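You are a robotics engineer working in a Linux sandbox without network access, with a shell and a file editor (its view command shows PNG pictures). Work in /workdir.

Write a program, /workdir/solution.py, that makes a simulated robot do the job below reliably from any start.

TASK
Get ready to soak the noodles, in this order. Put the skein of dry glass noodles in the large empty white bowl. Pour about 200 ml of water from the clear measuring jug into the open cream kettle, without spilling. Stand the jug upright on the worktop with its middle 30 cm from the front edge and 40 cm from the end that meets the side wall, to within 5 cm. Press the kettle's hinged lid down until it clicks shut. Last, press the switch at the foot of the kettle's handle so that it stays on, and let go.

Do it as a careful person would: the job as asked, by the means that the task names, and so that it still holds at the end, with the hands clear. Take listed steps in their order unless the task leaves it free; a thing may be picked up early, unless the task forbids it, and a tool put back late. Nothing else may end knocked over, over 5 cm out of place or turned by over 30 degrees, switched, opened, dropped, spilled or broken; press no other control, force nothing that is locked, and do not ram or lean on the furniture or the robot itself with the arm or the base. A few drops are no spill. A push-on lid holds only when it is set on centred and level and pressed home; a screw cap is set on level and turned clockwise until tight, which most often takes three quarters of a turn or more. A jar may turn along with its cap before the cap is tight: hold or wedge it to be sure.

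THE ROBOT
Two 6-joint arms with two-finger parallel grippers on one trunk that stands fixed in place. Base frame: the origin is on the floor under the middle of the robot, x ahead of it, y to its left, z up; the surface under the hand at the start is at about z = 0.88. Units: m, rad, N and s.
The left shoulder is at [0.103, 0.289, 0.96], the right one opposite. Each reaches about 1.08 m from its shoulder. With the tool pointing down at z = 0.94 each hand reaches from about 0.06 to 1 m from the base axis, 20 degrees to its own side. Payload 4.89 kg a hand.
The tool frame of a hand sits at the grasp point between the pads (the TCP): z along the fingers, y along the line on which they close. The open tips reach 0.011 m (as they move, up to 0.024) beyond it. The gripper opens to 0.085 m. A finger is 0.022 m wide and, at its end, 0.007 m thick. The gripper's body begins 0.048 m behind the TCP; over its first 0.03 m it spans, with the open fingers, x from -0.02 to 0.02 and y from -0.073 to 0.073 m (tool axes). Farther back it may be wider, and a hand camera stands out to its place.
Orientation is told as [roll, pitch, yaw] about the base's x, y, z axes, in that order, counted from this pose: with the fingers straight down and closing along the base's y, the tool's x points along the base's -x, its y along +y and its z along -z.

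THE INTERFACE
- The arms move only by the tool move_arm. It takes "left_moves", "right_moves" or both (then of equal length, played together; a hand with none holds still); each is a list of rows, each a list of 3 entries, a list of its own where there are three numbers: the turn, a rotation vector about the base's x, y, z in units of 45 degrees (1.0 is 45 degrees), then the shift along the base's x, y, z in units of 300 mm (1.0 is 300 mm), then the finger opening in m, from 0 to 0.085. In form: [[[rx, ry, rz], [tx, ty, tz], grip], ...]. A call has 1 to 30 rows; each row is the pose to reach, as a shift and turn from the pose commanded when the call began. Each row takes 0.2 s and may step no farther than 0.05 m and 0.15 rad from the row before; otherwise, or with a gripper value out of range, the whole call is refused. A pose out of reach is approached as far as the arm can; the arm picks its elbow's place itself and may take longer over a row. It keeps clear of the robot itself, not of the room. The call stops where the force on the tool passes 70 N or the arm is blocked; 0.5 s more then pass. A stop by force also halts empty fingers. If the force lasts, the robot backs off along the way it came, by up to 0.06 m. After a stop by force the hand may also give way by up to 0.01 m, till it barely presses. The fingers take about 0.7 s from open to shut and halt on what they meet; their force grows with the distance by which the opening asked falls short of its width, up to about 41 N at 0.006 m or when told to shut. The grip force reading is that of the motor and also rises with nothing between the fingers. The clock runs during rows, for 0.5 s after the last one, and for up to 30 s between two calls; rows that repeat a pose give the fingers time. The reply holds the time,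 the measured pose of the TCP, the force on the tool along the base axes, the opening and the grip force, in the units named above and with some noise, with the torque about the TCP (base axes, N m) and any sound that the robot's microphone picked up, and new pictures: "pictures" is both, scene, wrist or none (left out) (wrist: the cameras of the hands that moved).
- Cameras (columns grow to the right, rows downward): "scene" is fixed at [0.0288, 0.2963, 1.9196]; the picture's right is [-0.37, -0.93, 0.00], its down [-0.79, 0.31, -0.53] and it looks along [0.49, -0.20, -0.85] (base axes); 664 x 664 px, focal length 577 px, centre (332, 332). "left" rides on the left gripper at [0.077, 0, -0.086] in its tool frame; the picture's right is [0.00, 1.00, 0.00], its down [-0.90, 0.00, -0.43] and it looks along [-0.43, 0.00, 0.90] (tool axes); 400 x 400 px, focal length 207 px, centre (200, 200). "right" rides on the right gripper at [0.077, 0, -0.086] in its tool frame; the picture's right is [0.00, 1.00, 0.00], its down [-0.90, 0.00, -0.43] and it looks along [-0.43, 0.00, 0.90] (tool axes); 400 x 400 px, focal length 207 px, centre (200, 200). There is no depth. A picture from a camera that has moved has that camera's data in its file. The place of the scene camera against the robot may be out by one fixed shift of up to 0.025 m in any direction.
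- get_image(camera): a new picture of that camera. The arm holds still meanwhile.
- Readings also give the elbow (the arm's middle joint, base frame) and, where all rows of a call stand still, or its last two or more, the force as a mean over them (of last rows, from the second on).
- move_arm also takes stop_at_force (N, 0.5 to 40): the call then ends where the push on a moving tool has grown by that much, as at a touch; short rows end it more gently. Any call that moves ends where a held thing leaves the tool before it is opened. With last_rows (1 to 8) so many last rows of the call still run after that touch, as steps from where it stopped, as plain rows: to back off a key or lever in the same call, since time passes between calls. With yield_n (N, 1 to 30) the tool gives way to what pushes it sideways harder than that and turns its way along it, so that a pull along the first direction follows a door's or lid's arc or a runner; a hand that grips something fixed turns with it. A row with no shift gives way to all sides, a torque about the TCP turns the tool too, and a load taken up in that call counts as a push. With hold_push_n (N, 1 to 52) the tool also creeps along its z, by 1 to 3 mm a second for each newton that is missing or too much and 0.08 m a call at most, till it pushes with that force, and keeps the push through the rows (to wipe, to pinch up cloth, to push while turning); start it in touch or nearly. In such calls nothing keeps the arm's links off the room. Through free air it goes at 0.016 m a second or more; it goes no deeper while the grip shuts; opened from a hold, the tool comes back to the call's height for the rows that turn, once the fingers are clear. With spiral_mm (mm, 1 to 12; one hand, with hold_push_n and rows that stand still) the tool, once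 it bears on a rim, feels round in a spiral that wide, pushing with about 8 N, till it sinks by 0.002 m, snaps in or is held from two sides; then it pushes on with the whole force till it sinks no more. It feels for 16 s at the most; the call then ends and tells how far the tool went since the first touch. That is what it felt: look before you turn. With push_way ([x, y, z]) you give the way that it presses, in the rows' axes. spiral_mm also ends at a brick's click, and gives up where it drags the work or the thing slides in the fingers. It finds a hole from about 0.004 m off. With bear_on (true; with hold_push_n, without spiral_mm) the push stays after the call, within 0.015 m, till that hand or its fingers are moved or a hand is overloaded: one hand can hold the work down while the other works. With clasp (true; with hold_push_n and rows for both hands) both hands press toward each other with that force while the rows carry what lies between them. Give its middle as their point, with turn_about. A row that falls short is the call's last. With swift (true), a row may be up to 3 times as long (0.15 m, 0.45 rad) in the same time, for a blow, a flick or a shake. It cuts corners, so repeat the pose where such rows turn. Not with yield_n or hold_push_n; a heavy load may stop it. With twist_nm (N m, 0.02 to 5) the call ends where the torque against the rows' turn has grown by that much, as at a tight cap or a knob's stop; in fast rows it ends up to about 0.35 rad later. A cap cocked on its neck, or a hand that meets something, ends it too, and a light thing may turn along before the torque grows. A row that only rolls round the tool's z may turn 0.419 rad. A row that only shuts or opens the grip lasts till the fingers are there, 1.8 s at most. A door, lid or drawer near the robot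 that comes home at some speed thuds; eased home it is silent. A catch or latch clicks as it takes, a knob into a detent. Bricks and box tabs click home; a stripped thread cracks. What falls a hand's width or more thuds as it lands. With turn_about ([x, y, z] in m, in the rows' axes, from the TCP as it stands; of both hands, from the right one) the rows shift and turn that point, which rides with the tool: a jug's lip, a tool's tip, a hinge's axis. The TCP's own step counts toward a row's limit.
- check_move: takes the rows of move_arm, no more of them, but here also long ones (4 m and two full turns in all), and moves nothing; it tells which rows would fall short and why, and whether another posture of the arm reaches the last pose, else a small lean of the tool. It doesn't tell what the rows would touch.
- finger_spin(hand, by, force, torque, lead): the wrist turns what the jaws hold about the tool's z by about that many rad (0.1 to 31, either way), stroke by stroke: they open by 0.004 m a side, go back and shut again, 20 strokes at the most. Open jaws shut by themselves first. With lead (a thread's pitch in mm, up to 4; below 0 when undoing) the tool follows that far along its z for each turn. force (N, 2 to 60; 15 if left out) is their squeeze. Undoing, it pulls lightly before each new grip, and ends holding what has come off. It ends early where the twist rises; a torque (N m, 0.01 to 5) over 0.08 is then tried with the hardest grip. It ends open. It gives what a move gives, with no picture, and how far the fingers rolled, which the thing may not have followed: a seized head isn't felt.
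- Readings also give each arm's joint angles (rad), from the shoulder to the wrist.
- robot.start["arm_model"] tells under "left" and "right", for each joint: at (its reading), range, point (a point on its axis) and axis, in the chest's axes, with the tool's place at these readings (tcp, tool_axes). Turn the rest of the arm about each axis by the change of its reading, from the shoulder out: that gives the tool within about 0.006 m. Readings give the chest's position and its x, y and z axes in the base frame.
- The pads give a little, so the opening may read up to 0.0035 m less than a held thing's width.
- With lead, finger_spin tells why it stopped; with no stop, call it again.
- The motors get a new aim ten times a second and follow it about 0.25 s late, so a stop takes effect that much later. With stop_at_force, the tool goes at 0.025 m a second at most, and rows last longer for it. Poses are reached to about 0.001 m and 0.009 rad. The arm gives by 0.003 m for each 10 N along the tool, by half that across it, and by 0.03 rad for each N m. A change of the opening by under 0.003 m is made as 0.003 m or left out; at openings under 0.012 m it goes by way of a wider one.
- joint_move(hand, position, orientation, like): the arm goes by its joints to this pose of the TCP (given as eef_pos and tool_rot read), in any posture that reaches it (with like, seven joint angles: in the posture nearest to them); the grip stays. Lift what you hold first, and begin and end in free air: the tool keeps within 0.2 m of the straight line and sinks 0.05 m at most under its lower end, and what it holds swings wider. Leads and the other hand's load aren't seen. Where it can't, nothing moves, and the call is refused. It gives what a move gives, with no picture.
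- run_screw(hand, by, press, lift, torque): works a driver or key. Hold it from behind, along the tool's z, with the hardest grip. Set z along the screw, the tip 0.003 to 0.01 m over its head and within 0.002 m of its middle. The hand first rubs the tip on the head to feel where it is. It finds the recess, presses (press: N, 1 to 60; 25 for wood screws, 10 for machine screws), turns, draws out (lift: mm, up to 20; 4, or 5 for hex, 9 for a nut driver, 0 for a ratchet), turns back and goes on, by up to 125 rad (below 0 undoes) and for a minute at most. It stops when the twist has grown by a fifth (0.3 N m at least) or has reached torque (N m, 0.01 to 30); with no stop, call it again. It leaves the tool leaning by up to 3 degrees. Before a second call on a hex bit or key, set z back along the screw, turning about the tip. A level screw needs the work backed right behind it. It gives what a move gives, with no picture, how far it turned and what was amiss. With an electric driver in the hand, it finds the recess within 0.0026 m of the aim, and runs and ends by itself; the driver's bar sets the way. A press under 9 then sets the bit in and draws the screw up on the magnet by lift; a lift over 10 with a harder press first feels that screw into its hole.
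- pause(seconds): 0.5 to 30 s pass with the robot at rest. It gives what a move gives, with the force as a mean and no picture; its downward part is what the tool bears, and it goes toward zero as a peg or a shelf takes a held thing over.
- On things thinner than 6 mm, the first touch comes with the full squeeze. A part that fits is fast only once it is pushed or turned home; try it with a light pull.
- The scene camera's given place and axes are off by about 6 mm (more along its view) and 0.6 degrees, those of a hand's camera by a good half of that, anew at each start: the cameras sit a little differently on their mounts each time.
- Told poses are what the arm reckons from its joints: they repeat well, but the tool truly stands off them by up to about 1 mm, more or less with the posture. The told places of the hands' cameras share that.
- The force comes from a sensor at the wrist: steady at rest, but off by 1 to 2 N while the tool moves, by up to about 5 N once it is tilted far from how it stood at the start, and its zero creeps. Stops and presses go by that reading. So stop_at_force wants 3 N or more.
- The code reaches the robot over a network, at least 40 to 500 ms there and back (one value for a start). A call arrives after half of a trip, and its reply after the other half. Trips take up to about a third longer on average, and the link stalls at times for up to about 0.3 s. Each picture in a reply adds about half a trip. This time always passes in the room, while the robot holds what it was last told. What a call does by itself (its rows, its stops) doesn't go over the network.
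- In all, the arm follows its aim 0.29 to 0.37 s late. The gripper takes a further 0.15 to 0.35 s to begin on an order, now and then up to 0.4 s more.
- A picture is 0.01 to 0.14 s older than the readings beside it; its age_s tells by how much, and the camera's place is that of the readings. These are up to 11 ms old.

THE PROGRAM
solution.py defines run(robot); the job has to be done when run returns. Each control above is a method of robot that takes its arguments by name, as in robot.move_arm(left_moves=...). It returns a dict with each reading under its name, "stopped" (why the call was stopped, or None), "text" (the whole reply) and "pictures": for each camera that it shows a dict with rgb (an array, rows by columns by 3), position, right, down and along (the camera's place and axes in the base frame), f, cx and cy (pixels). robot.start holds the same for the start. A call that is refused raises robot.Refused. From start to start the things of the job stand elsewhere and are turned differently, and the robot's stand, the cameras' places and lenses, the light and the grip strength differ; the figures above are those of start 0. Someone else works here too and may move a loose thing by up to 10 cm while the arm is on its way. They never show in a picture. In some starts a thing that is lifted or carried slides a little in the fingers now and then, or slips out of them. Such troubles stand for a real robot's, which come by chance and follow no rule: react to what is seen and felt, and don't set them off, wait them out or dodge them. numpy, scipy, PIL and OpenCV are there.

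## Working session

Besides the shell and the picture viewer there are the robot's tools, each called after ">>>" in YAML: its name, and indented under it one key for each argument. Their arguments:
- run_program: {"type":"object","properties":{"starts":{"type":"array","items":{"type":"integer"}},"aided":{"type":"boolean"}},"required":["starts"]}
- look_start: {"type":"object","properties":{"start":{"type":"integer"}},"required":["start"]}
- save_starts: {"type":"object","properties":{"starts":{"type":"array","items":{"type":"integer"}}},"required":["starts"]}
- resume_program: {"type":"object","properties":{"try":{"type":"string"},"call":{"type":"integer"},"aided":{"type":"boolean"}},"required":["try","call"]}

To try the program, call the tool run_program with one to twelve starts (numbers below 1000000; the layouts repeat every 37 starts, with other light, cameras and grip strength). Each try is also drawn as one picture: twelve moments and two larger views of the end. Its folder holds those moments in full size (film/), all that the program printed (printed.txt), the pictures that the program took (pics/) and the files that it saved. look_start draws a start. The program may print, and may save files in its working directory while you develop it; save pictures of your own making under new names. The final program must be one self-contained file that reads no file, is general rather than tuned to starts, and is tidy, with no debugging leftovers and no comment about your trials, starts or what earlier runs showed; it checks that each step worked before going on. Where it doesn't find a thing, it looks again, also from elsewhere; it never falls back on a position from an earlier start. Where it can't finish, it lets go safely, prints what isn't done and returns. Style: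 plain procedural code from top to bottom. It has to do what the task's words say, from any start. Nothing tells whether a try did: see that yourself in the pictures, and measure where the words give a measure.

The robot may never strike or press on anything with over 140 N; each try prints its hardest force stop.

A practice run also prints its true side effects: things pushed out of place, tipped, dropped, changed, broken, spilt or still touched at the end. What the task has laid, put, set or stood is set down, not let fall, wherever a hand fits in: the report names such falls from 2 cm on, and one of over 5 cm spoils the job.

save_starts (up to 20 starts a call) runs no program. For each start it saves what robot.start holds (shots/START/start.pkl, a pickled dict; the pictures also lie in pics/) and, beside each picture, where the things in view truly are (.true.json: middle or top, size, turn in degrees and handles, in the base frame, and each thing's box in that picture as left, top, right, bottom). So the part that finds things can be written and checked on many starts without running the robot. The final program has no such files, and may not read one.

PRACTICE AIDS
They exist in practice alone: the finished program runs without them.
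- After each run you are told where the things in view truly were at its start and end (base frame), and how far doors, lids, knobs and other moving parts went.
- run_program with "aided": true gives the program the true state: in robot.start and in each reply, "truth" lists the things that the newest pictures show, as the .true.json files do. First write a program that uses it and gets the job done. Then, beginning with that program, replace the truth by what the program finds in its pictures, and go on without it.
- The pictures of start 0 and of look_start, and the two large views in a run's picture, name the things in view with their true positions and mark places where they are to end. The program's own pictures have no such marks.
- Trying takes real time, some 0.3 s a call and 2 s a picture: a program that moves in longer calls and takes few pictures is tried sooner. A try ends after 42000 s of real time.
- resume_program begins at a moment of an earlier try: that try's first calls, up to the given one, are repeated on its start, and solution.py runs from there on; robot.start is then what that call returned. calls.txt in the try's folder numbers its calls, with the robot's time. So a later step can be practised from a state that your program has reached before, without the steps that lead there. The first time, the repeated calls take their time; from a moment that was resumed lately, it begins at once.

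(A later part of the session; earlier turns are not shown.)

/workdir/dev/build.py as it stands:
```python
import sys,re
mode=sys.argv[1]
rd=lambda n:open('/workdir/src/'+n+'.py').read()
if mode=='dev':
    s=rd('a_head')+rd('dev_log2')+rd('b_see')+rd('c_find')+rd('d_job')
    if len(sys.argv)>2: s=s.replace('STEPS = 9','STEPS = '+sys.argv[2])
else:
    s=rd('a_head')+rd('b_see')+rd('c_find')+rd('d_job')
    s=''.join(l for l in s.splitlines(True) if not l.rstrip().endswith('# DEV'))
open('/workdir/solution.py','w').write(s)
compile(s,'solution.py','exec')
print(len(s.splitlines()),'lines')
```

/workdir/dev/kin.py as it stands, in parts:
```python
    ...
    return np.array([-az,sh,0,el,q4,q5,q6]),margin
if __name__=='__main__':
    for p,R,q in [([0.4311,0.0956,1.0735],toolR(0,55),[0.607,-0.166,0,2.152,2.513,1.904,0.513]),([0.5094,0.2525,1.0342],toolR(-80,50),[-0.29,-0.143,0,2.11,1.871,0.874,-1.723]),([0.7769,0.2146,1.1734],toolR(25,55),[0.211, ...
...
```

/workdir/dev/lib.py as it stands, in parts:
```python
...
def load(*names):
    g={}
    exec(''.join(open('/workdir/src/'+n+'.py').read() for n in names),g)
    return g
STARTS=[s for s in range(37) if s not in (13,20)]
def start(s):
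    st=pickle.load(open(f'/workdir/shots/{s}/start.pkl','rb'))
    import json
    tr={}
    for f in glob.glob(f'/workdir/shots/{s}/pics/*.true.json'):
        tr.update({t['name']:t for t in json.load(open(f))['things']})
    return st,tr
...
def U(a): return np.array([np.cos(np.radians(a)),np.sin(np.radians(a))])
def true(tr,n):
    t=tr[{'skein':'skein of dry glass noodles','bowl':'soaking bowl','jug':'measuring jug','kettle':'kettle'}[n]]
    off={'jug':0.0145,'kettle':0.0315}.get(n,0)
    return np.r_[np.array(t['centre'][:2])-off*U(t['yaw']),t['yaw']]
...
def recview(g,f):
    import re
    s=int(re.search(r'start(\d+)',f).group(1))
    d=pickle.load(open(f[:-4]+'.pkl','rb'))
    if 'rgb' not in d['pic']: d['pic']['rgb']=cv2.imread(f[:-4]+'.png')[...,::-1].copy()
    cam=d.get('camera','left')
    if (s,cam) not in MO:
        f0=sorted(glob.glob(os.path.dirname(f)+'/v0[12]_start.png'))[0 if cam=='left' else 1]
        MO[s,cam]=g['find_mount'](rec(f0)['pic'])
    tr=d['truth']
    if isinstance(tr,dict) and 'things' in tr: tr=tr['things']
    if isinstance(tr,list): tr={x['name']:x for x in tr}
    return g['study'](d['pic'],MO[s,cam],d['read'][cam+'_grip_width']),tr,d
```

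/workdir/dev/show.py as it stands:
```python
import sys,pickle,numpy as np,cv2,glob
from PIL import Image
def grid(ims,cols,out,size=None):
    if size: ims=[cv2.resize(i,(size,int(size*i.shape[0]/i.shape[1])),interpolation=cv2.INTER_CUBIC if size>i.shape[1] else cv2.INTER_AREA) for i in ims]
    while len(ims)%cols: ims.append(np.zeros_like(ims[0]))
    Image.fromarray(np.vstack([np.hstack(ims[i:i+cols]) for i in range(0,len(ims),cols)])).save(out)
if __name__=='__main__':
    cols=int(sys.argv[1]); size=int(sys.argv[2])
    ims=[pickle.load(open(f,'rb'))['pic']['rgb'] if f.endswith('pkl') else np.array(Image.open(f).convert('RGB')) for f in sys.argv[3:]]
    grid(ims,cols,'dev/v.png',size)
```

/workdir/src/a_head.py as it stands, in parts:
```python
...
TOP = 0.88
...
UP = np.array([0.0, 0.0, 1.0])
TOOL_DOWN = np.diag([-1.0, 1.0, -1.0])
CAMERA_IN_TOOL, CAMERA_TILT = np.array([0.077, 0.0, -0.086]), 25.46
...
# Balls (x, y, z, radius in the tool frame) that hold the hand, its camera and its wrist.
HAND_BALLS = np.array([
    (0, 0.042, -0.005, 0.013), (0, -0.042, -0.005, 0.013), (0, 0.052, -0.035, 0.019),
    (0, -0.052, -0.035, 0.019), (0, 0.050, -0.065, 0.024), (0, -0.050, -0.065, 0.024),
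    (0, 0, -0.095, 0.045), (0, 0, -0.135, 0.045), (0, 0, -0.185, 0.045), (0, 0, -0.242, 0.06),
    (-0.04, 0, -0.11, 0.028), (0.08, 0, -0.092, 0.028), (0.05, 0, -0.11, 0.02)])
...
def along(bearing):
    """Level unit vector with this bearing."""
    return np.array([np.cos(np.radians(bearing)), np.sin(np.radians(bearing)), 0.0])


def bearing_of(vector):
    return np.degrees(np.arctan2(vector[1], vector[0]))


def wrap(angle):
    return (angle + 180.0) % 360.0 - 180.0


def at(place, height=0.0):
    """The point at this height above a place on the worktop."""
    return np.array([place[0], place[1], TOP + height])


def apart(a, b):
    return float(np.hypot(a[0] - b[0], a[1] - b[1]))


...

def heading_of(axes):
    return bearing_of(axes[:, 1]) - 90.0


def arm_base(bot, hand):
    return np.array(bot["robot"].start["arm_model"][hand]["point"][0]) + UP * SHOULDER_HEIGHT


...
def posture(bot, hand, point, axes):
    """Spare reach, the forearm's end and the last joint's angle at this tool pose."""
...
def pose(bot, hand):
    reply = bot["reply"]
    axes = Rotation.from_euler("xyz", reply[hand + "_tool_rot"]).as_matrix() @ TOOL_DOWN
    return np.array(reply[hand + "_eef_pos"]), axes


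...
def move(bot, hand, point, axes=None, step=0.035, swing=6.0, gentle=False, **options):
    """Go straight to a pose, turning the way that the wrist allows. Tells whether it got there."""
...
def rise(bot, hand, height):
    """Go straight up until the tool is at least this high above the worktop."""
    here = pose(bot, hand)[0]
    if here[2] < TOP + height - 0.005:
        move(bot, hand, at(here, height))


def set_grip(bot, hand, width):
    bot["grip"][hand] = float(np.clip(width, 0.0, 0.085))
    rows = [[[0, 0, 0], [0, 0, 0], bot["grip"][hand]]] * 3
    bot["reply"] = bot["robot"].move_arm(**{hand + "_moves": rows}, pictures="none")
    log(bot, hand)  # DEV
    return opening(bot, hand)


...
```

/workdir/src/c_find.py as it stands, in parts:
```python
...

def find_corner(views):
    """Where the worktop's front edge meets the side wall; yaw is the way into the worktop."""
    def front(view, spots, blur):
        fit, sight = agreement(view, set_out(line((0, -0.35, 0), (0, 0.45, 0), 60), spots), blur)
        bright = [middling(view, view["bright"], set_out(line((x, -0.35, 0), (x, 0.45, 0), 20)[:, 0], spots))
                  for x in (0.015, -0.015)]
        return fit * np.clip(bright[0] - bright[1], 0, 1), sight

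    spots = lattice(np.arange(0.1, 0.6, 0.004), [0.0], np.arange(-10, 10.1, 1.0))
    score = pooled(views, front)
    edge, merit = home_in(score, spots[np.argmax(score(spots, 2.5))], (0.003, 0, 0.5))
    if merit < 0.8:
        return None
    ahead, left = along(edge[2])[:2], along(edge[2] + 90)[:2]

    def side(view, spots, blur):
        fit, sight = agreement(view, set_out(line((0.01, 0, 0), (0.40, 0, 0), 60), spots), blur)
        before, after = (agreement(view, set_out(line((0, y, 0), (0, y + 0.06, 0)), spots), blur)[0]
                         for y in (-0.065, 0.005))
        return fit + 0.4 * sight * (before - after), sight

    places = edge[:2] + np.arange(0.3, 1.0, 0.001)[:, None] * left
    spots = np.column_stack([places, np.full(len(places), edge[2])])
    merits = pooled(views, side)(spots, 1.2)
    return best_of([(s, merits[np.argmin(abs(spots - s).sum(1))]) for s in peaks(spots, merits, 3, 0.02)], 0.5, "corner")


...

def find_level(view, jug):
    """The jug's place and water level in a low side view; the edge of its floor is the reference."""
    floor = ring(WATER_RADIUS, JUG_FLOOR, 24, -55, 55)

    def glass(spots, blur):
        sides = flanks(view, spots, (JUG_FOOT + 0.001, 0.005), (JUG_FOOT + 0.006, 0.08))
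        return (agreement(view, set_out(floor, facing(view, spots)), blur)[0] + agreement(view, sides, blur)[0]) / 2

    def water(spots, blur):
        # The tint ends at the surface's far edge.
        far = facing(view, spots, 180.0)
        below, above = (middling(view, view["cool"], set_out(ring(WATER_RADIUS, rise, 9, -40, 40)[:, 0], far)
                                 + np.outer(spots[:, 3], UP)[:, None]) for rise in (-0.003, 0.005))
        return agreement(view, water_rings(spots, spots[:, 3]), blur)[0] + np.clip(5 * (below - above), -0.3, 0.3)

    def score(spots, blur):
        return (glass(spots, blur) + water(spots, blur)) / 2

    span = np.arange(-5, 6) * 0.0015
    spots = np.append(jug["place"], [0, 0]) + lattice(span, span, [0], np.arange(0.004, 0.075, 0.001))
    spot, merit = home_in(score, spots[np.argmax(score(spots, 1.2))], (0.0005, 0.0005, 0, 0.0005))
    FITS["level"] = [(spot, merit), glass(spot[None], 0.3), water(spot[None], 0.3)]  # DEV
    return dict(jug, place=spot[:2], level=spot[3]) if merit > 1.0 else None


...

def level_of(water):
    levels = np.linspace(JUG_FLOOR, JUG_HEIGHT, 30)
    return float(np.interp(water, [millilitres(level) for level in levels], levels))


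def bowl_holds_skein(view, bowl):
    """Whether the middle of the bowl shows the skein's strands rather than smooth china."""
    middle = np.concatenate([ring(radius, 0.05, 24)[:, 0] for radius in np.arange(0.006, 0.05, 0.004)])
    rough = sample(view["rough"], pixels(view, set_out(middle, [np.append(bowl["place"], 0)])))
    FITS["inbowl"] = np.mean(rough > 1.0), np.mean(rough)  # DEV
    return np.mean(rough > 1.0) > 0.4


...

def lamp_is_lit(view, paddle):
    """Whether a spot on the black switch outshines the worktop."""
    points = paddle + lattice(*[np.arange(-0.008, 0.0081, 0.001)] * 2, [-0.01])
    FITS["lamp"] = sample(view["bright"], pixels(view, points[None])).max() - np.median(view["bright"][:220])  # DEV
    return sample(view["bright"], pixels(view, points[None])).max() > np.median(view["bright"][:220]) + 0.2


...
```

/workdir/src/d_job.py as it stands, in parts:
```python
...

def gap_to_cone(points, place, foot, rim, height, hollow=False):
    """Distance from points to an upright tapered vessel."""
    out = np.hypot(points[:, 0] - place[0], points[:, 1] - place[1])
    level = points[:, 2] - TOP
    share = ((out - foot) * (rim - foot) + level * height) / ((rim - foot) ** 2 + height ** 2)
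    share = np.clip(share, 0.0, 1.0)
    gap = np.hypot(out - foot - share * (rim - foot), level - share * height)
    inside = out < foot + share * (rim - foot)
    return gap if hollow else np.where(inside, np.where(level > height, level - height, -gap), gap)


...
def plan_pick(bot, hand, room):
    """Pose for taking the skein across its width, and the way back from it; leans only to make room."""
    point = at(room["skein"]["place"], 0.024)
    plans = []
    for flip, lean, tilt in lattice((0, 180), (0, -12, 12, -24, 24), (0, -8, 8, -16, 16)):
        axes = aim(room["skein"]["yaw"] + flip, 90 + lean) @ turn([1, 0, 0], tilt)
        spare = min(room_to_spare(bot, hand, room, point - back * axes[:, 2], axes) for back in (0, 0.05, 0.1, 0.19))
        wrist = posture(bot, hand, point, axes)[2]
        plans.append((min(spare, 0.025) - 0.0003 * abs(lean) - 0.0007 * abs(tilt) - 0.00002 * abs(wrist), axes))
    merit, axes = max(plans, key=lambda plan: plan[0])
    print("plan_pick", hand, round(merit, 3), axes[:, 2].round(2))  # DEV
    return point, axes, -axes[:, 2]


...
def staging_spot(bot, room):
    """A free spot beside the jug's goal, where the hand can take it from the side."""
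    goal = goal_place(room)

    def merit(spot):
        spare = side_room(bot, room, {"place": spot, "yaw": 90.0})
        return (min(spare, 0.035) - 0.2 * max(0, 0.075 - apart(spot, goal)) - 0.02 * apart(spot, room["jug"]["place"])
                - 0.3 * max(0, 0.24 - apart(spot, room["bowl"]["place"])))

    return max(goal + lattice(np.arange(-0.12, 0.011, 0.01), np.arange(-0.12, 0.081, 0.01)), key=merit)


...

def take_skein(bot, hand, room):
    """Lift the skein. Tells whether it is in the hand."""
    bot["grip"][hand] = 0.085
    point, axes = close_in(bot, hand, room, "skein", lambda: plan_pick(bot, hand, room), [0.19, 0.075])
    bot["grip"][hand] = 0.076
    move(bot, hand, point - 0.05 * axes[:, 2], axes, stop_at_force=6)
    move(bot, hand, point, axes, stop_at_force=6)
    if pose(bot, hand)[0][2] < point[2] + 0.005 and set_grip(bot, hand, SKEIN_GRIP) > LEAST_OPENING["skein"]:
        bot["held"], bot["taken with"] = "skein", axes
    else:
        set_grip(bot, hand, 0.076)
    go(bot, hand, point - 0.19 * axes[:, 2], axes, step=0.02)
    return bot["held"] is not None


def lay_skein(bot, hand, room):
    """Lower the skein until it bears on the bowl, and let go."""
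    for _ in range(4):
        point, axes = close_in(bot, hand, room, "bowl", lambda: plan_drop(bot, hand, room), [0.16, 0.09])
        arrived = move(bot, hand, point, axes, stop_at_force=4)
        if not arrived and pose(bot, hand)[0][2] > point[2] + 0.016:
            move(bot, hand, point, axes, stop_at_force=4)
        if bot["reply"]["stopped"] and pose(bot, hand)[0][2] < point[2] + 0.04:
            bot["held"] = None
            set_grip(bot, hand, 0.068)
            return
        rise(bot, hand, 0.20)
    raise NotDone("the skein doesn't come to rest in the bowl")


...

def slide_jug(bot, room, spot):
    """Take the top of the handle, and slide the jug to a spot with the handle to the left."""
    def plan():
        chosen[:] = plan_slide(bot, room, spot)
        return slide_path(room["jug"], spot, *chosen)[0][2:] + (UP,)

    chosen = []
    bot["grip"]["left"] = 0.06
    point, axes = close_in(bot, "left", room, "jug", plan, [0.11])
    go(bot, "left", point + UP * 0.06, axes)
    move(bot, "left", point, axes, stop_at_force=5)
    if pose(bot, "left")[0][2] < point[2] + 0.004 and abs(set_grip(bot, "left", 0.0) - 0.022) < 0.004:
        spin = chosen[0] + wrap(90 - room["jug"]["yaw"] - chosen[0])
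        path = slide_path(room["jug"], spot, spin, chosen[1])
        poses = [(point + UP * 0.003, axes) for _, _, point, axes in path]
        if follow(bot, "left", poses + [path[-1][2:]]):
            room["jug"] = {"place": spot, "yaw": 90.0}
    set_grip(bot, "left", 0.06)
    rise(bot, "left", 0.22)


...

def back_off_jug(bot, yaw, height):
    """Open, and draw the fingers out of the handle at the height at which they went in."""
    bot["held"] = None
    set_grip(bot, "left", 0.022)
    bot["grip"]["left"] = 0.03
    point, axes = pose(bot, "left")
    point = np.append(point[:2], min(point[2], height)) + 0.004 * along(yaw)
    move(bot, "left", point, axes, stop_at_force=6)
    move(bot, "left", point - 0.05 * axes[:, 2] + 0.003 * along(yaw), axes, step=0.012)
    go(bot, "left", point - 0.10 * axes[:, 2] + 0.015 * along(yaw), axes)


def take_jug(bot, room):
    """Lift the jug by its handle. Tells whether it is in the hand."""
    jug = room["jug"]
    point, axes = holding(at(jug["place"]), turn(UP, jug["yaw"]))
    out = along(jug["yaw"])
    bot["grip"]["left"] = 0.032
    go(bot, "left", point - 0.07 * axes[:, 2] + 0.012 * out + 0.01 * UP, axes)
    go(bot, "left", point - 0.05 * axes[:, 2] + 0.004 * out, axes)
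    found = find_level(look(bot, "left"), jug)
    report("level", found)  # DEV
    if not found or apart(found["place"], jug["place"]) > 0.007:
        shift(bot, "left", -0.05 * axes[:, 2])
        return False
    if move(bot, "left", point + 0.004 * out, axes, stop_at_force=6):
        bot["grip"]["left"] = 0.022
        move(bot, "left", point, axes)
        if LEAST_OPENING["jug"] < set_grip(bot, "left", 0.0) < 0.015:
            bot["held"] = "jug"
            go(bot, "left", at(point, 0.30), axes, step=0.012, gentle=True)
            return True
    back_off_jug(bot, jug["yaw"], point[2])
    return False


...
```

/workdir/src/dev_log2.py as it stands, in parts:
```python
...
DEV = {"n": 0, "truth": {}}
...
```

```bash
cd /workdir && cat > dev/mock.py <<'E'
from lib import *
import io,contextlib,traceback
from scipy.spatial.transform import Rotation as Rot
src=''.join(open('/workdir/src/'+n+'.py').read() for n in('a_head','b_see','c_find','d_job'))
src=''.join(l for l in src.splitlines(True) if not l.rstrip().endswith('# DEV') or 'print("plan' in l)
def trial(s,seed=None,verbose=False):
    g={}; exec(compile(src,'job','exec'),g); globals().update({k:v for k,v in g.items() if k in('at','along','apart','wrap','aim','turn','UP','TOOL_DOWN','posture','heading_of','HAND_BALLS','gap_to_cone')})
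    st,tr=start(s); T={n:true(tr,n) for n in('skein','bowl','jug','kettle')}; T['bowl'][2]=0
    corner=np.array([T['kettle'][0]-.665,T['kettle'][1]+.253])
    if seed is not None:
        rg=np.random.default_rng(seed*100+s); n=['skein','bowl','jug'][seed%3]
        for _ in range(100):
            p=T[n][:2]+rg.uniform(.05,.1)*U(rg.uniform(0,360)); R={'skein':.05,'bowl':.095,'jug':.085}
            if all(apart(p,T[m])>R[n]+R[m]+.01 for m in R if m!=n) and corner[0]+R[n]*.7<p[0]<corner[0]+.40-R[n]*.7 and p[1]<corner[1]-R[n]-.02: T[n][:2]=p; break
    W={'water':270.,'min':{},'t':0}
    def note(k,v,f): 
        if v<W['min'].get(k,(9,))[0]: W['min'][k]=(round(v,3),f)
    class Robot:
        class Refused(Exception): pass
        def __init__(s):
            s.start=st; s.P={h:(np.array(st[h+'_eef_pos']),Rot.from_euler('xyz',st[h+'_tool_rot']).as_matrix()@TOOL_DOWN) for h in('left','right')}; s.w={'left':.085,'right':.085}; s.held=None
        def rep(s,stopped=None,heard=None):
            r={'stopped':stopped,'heard':heard}
            for h,(p,a) in s.P.items(): r[h+'_eef_pos']=p; r[h+'_tool_rot']=Rot.from_matrix(a@TOOL_DOWN.T).as_euler('xyz'); r[h+'_grip_width']=s.w[h]
            return r
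        def pause(s,seconds): W['water']=70; return s.rep()
        def move_arm(s,pictures=None,stop_at_force=None,**k):
            (h,rows),=k.items(); h=h[:-6]; p0,a0=s.P[h]; assert 1<=len(rows)<=30
            fn=[f.name for f in traceback.extract_stack() if f.filename=='job' and f.name not in('follow','move','go','shift','rise','set_grip')][-2:]
            W['t']+=.2*len(rows)+.7
            for r in rows:
                p=p0+.3*np.array(r[1]); a=Rot.from_rotvec(np.array(r[0])*np.pi/4).as_matrix()@a0; q,b=s.P[h]
                assert np.linalg.norm(p-q)<.046 and Rot.from_matrix(a@b.T).magnitude()<.14,(fn,np.linalg.norm(p-q),Rot.from_matrix(a@b.T).magnitude())
                s.P[h]=p,a
                sp,fe,wr=posture({'robot':s},h,p,a); note('reach',sp,fn); note('wrist',(180-abs(wr))/100,fn); note('wall',corner[1]-fe[1]-.06,fn)
                B=p+HAND_BALLS[:,:3]@a.T; note('handwall',(corner[1]-B[:,1]-HAND_BALLS[:,3]).min(),fn)
                if s.held!='jug' and not set(fn)&{'take_jug','slide_jug','back_off_jug'}: note('jug',(np.minimum(gap_to_cone(B,T['jug'],.05,.06,.145),gap_to_cone(B,T['jug'][:2]+.085*U(T['jug'][2]),.018,.018,.145))-HAND_BALLS[:,3]).min(),fn)
                note('bowl',(gap_to_cone(B,T['bowl'],.035,.0945,.085,True)-HAND_BALLS[:,3])[2:].min(),fn)
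                if s.held=='top': note('jugbowl',min(apart(p,T['bowl'])-.105,apart(T['jug'],T['bowl'])-.15),fn); note('far',corner[0]+.45-p[0],fn)
                if s.held=='top': y=heading_of(a)+s.off; T['jug']=np.r_[p[:2]-.092*U(y),wrap(y)]
                if s.held=='jug': T['jug']=np.r_[p[:2]-.094*U(heading_of(a)+90)+.0095*U(heading_of(a)),heading_of(a)+90]
                w=r[2]
                if w>s.w[h]+.001: s.held=None
                if not s.held and w<s.w[h]:
                    if 'take_skein' in fn and w<.054: s.held='skein'; w=.0536
                    if 'slide_jug' in fn and w==0: s.held='top'; w=.022; s.off=T['jug'][2]-heading_of(a)
                    if 'take_jug' in fn and w==0: s.held='jug'; w=.0099
                    s.w[h]=w
                elif not s.held: s.w[h]=w
                if 'lay_skein' in fn and s.held and p[2]<.935: s.P[h]=np.r_[p[:2],.935],a; return s.rep('f')
                if 'press' in fn and stop_at_force: return s.rep('f','click')
            return s.rep()
    g['look']=lambda bot,hand:None; g['find_mount']=lambda p:0; g['study']=lambda *a:None
    g['find_corner']=lambda v:{'place':corner,'yaw':0.}
    for n in T: g['FINDERS'][n]=g['find_'+n]=(lambda n:lambda v,room,near=None:{'place':T[n][:2].copy(),'yaw':T[n][2]})(n)
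    g['find_level']=lambda v,j:dict(j,level=g['level_of'](W['water'])); g['bowl_holds_skein']=lambda *a:True; g['lamp_is_lit']=lambda *a:True
    out=io.StringIO()
    with contextlib.redirect_stdout(out): g['run'](Robot())
    lim={'reach':.015,'wrist':.08,'wall':.015,'handwall':.02,'jug':.015,'bowl':.008,'jugbowl':.01,'far':.02}
    print(s,seed,'t%.0f'%W['t'],out.getvalue().replace('\n',' | ').replace('plan_',''),{k:(float(v[0]),v[1]) for k,v in W['min'].items() if verbose or v[0]<lim[k]})
if __name__=='__main__':
    for seed in [None if a=='n' else int(a) for a in sys.argv[1:]]:
        for s in STARTS: trial(s,seed)
E
time python dev/mock.py n
```

```text
0 None t198 pick left 0.024 [ 0.  0. -1.] | drop left 0.012 [ 0.  0. -1.] | slide [1.6e-02 8.9e+01 0.0e+00] [0.53922637 0.32260032] |  {}
1 None t204 pick left 0.025 [ 0.  0. -1.] | drop left 0.012 [ 0.  0. -1.] | slide [ 1.20e-02 -1.34e+02  1.80e+02] [0.53922637 0.09260032] |  {'reach': (0.014, ['water_into_kettle', 'view_kettle'])}
2 None t174 pick left 0.024 [ 0.  0. -1.] | drop left 0.012 [ 0.  0. -1.] |  {}
3 None t196 pick left 0.024 [ 0.  0. -1.] | drop left 0.012 [ 0.  0. -1.] | slide [ 1.5e-02 -6.3e+01  1.8e+02] [0.61922637 0.09260032] |  {}
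4 None t182 pick right 0.023 [ 0.  0. -1.] | drop right 0.012 [ 0.  0. -1.] |  {}
5 None t200 pick left 0.024 [ 0.  0. -1.] | drop left 0.009 [ 0.  0. -1.] | slide [ 1.9e-02 -2.1e+01  0.0e+00] [0.61922637 0.09260032] |  {'reach': (-0.018, ['water_into_kettle', 'view_kettle'])}
6 None t207 pick left 0.021 [ 0.14 -0.15 -0.98] | drop left 0.01 [ 0.14 -0.15 -0.98] | slide [1.30e-02 1.81e+02 0.00e+00] [0.53922637 0.27260032] |  {'bowl': (0.005, ['noodles_into_bowl', 'lay_skein'])}
7 None t209 pick right 0.021 [ 0.  0. -1.] | drop right 0.012 [ 0.  0. -1.] | slide [  0.019 -19.      0.   ] [0.53922637 0.09260032] |  {}
8 None t207 pick right 0.025 [ 0.  0. -1.] | drop right 0.012 [ 0.  0. -1.] | slide [ 0.02 10.    0.  ] [0.53922637 0.09260032] |  {}
9 None t218 pick right 0.024 [ 0.  0. -1.] | drop right 0.012 [ 0.  0. -1.] | slide [1.3e-02 1.8e+02 0.0e+00] [0.53922637 0.09260032] |  {}
10 None t199 pick left 0.023 [ 0.  0. -1.] | drop left 0.012 [ 0.  0. -1.] | slide [1.50e-02 1.14e+02 0.00e+00] [0.53922637 0.24260032] |  {}
11 None t197 pick left 0.024 [ 0.  0. -1.] | drop left 0.012 [ 0.  0. -1.] | slide [  0.02 -10.     0.  ] [0.53922637 0.10260032] |  {}
12 None t213 pick right 0.024 [ 0.  0. -1.] | drop right 0.012 [ 0.  0. -1.] | slide [1.40e-02 1.62e+02 0.00e+00] [0.53922637 0.27260032] |  {}
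14 None t207 pick left 0.021 [-0.2  -0.06 -0.98] | drop left 0.012 [-0.15  0.14 -0.98] | slide [1.40e-02 1.59e+02 0.00e+00] [0.53922637 0.17260032] |  {}
15 None t211 pick right 0.021 [ 0.  0. -1.] | drop right 0.012 [ 0.  0. -1.] | slide [1.50e-02 1.23e+02 0.00e+00] [0.53922637 0.09260032] |  {}
16 None t194 pick left 0.023 [ 0.  0. -1.] | drop left 0.012 [ 0.  0. -1.] | slide [ 1.9e-02 -2.6e+01  0.0e+00] [0.53922637 0.09260032] |  {}
17 None t193 pick left 0.024 [ 0.  0. -1.] | drop left 0.012 [ 0.  0. -1.] | slide [1.9e-02 3.3e+01 0.0e+00] [0.53922637 0.09260032] |  {}
18 None t200 pick left 0.025 [ 0.  0. -1.] | drop left 0.012 [ 0.  0. -1.] | slide [ 1.4e-02 -9.1e+01  1.8e+02] [0.55922637 0.09260032] |  {}
19 None t202 pick left 0.024 [ 0.  0. -1.] | drop left 0.012 [ 0.  0. -1.] | slide [1.50e-02 1.31e+02 0.00e+00] [0.53922637 0.11260032] |  {}
21 None t197 pick left 0.024 [ 0.  0. -1.] | drop left 0.012 [ 0.  0. -1.] | slide [1.6e-02 9.0e+01 0.0e+00] [0.54922637 0.32260032] |  {}
22 None t206 pick left 0.024 [ 0.  0. -1.] | drop left 0.012 [ 0.  0. -1.] | slide [ 1.20e-02 -1.37e+02  1.80e+02] [0.53922637 0.14260032] |  {'reach': (-0.002, ['water_into_kettle', 'view_kettle'])}
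23 None t195 pick left 0.025 [ 0.  0. -1.] | drop left 0.012 [ 0.  0. -1.] | slide [1.60e-02 1.01e+02 0.00e+00] [0.53922637 0.32260032] |  {}
24 None t209 pick right 0.024 [ 0.  0. -1.] | drop right 0.012 [ 0.  0. -1.] | slide [1.6e-02 9.4e+01 0.0e+00] [0.53922637 0.09260032] |  {}
25 None t194 pick left 0.025 [ 0.  0. -1.] | drop left 0.012 [ 0.  0. -1.] | slide [1.9e-02 3.7e+01 0.0e+00] [0.53922637 0.14260032] |  {}
26 None t215 pick right 0.025 [ 0.  0. -1.] | drop right 0.012 [ 0.  0. -1.] | slide [ 1.20e-02 -1.43e+02  1.80e+02] [0.53922637 0.14260032] |  {}
27 None t205 pick right 0.023 [ 0.  0. -1.] | drop right 0.012 [ 0.  0. -1.] | slide [ 0.019 15.     0.   ] [0.53922637 0.27260032] |  {}
28 None t208 pick left 0.024 [ 0.  0. -1.] | drop left 0.012 [ 0.  0. -1.] | slide [1.30e-02 1.68e+02 0.00e+00] [0.60922637 0.09260032] |  {}
29 None t206 pick left 0.024 [ 0.  0. -1.] | drop left 0.012 [ 0.  0. -1.] | slide [1.3e-02 1.7e+02 0.0e+00] [0.53922637 0.32260032] |  {}
30 None t206 pick left 0.025 [ 0.  0. -1.] | drop left 0.012 [ 0.  0. -1.] | slide [1.30e-02 1.64e+02 0.00e+00] [0.54922637 0.25260032] |  {}
31 None t192 pick left 0.021 [ 0.19 -0.07 -0.98] | drop left 0.01 [ 0.13 -0.16 -0.98] | slide [0.02 0.   0.  ] [0.53922637 0.16260032] |  {'bowl': (0.005, ['noodles_into_bowl', 'lay_skein'])}
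32 None t207 pick left 0.024 [ 0.  0. -1.] | drop left 0.012 [ 0.  0. -1.] | slide [1.30e-02 1.72e+02 0.00e+00] [0.53922637 0.15260032] |  {}
33 None t194 pick left 0.024 [ 0.  0. -1.] | drop left 0.012 [ 0.  0. -1.] | slide [1.9e-02 2.0e+01 0.0e+00] [0.53922637 0.27260032] |  {}
34 None t208 pick left 0.024 [ 0.  0. -1.] | drop left 0.012 [ 0.  0. -1.] | slide [1.20e-02 1.97e+02 0.00e+00] [0.53922637 0.27260032] |  {}
35 None t198 pick left 0.024 [ 0.  0. -1.] | drop left 0.012 [ 0.  0. -1.] | slide [ 1.30e-02 -1.05e+02  1.80e+02] [0.53922637 0.11260032] |  {}
36 None t209 pick right 0.024 [ 0.  0. -1.] | drop right 0.012 [ 0.  0. -1.] | slide [ 1.5e-02 -6.4e+01  1.8e+02] [0.53922637 0.09260032] |  {}
real	0m11.774s
user	0m11.745s
sys	0m0.156s
```

```bash
cd /workdir && python - <<'E'
p='src/a_head.py'; s=open(p).read()
s=s.replace('''    """Go straight up until the tool is at least this high above the worktop."""
    here = pose(bot, hand)[0]
    if here[2] < TOP + height - 0.005:
        move(bot, hand, at(here, height))
''','''    """Go up until the tool is at least this high above the worktop, drawing in where reach is short."""
    here, axes = pose(bot, hand)
    if here[2] < TOP + height - 0.005:
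        short = max(0.0, 0.03 - posture(bot, hand, at(here, height), axes)[0])
        move(bot, hand, at(here, height) + 1.3 * short * along(bearing_of(arm_base(bot, hand) - here)))
''')
open(p,'w').write(s)
p='src/d_job.py'; s=open(p).read()
s=s.replace("np.arange(-0.12, 0.081, 0.01)), key=merit)","np.arange(-0.12, 0.031, 0.01)), key=merit)")
open(p,'w').write(s)
E
python dev/mock.py n 0 1 2 3 4 5 | grep -v '{}$' ; python dev/build.py dev
```

```text
6 None t206 pick left 0.021 [ 0.14 -0.15 -0.98] | drop left 0.01 [ 0.14 -0.15 -0.98] | slide [1.30e-02 1.81e+02 0.00e+00] [0.53922637 0.11260032] |  {'bowl': (0.005, ['noodles_into_bowl', 'lay_skein'])}
31 None t192 pick left 0.021 [ 0.19 -0.07 -0.98] | drop left 0.01 [ 0.13 -0.16 -0.98] | slide [0.02 0.   0.  ] [0.53922637 0.16260032] |  {'bowl': (0.005, ['noodles_into_bowl', 'lay_skein'])}
9 0 t220 pick right 0.019 [ 0.2  -0.06 -0.98] | drop right 0.01 [ 0.21 -0.   -0.98] | slide [1.3e-02 1.8e+02 0.0e+00] [0.53922637 0.09260032] |  {'bowl': (0.005, ['noodles_into_bowl', 'lay_skein'])}
10 0 t200 pick left 0.02 [ 0.    0.21 -0.98] | drop left 0.01 [ 0.18 -0.1  -0.98] | slide [1.50e-02 1.14e+02 0.00e+00] [0.53922637 0.22260032] |  {'bowl': (0.005, ['noodles_into_bowl', 'lay_skein'])}
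23 0 t194 pick left 0.019 [-0.01 -0.14 -0.99] | drop left 0.008 [-0.11 -0.09 -0.99] | slide [1.60e-02 1.01e+02 0.00e+00] [0.53922637 0.16260032] |  {'bowl': (0.005, ['noodles_into_bowl', 'lay_skein'])}
24 0 t209 pick right 0.021 [ 0.19  0.08 -0.98] | drop right 0.01 [ 0.21 -0.03 -0.98] | slide [1.6e-02 9.4e+01 0.0e+00] [0.53922637 0.09260032] |  {'bowl': (0.005, ['noodles_into_bowl', 'lay_skein'])}
26 0 t215 pick right 0.021 [ 0.06  0.2  -0.98] | drop right 0.01 [ 0.21 -0.   -0.98] | slide [ 1.20e-02 -1.43e+02  1.80e+02] [0.53922637 0.14260032] |  {'bowl': (0.005, ['noodles_into_bowl', 'lay_skein'])}
5 1 t210 pick right 0.021 [ 0.1   0.18 -0.98] | drop right 0.01 [ 0.21  0.01 -0.98] | slide [ 1.9e-02 -2.1e+01  0.0e+00] [0.61922637 0.09260032] |  {'bowl': (0.005, ['noodles_into_bowl', 'lay_skein'])}
6 1 t205 pick left 0.021 [ 0.14 -0.15 -0.98] | drop left 0.01 [ 0.14 -0.15 -0.98] | slide [1.30e-02 1.81e+02 0.00e+00] [0.53922637 0.11260032] |  {'bowl': (0.005, ['noodles_into_bowl', 'lay_skein'])}
31 1 t190 pick left 0.021 [ 0.19 -0.07 -0.98] | drop left 0.01 [ 0.17 -0.12 -0.98] | slide [0.02 0.   0.  ] [0.54922637 0.19260032] |  {'bowl': (0.005, ['noodles_into_bowl', 'lay_skein'])}
3 2 t196 pick left 0.018 [ 0.13 -0.16 -0.98] | drop left 0.01 [ 0.13 -0.16 -0.98] | slide [ 1.5e-02 -6.3e+01  1.8e+02] [0.56922637 0.13260032] |  {'bowl': (0.005, ['noodles_into_bowl', 'lay_skein'])}
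6 2 t206 pick left 0.013 [ 0.24 -0.05 -0.97] | drop left 0.007 [ 0.22 -0.11 -0.97] | slide [1.30e-02 1.81e+02 0.00e+00] [0.53922637 0.11260032] |  {'bowl': (0.004, ['noodles_into_bowl', 'lay_skein'])}
11 2 t200 pick left 0.018 [ 0.16 -0.13 -0.98] | drop left 0.01 [ 0.12 -0.17 -0.98] | slide [  0.02 -10.     0.  ] [0.53922637 0.11260032] |  {'bowl': (0.005, ['noodles_into_bowl', 'lay_skein'])}
32 2 t210 pick left 0.024 [ 0.  0. -1.] | drop left 0.012 [ 0.  0. -1.] | slide [-1.10e-02 -1.88e+02  1.80e+02] [0.53922637 0.15260032] |  {'jugbowl': (0.004, ['measure_water', 'slide_jug'])}
35 2 t202 pick left 0.018 [-0.17 -0.12 -0.98] | drop left 0.01 [ 0.12 -0.17 -0.98] | slide [ 1.30e-02 -1.05e+02  1.80e+02] [0.53922637 0.11260032] |  {'bowl': (0.005, ['noodles_into_bowl', 'lay_skein'])}
7 3 t212 pick right 0.005 [ 0.4  -0.08 -0.91] | drop right 0.004 [-0.2  -0.07 -0.98] | slide [  0.019 -19.      0.   ] [0.53922637 0.09260032] |  {'jug': (0.014, ['noodles_into_bowl', 'take_skein']), 'bowl': (0.005, ['noodles_into_bowl', 'lay_skein'])}
15 3 t211 pick right 0.021 [ 0.04  0.2  -0.98] | drop right 0.01 [ 0.2  -0.04 -0.98] | slide [1.50e-02 1.23e+02 0.00e+00] [0.53922637 0.09260032] |  {'bowl': (0.005, ['noodles_into_bowl', 'lay_skein'])}
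21 3 t196 pick left 0.018 [ 0.14 -0.03 -0.99] | drop left 0.008 [-0.09 -0.11 -0.99] | slide [1.6e-02 9.0e+01 0.0e+00] [0.54922637 0.16260032] |  {'bowl': (0.005, ['noodles_into_bowl', 'lay_skein'])}
24 3 t210 pick right 0.021 [ 0.19  0.08 -0.98] | drop right 0.01 [ 0.21 -0.03 -0.98] | slide [1.6e-02 9.4e+01 0.0e+00] [0.53922637 0.09260032] |  {'bowl': (0.005, ['noodles_into_bowl', 'lay_skein'])}
36 3 t209 pick right 0.02 [-0.04  0.2  -0.98] | drop right 0.01 [ 0.2  -0.06 -0.98] | slide [ 1.5e-02 -6.4e+01  1.8e+02] [0.53922637 0.09260032] |  {'bowl': (0.005, ['noodles_into_bowl', 'lay_skein'])}
2 4 t175 pick left 0.024 [ 0.  0. -1.] | drop left 0.007 [ 0.12 -0.17 -0.98] |  {'bowl': (0.006, ['noodles_into_bowl', 'lay_skein'])}
6 4 t206 pick left 0.021 [ 0.14 -0.15 -0.98] | drop left 0.01 [ 0.14 -0.15 -0.98] | slide [1.30e-02 1.81e+02 0.00e+00] [0.53922637 0.11260032] |  {'bowl': (0.005, ['noodles_into_bowl', 'lay_skein'])}
22 4 t207 pick left 0.024 [ 0.  0. -1.] | drop left 0.007 [ 0.1  -0.18 -0.98] | slide [ 1.20e-02 -1.37e+02  1.80e+02] [0.53922637 0.14260032] |  {'bowl': (0.006, ['noodles_into_bowl', 'lay_skein'])}
31 4 t192 pick left 0.021 [ 0.19 -0.07 -0.98] | drop left 0.01 [ 0.13 -0.16 -0.98] | slide [0.02 0.   0.  ] [0.53922637 0.16260032] |  {'bowl': (0.005, ['noodles_into_bowl', 'lay_skein'])}
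2 5 t175 pick left 0.021 [ 0.18 -0.11 -0.98] | drop left 0.01 [ 0.14 -0.15 -0.98] |  {'bowl': (0.005, ['noodles_into_bowl', 'lay_skein'])}
7 5 t211 pick right -0.016 [ 0.4  -0.08 -0.91] | drop right 0.004 [-0.2  -0.07 -0.98] | slide [  0.019 -19.      0.   ] [0.53922637 0.13260032] |  {'jug': (-0.008, ['noodles_into_bowl', 'take_skein']), 'bowl': (0.005, ['noodles_into_bowl', 'lay_skein'])}
1190 lines
```

```bash
cd /workdir && python dev/build.py dev && grep -c "truth" solution.py
```

```text
1190 lines
6
```

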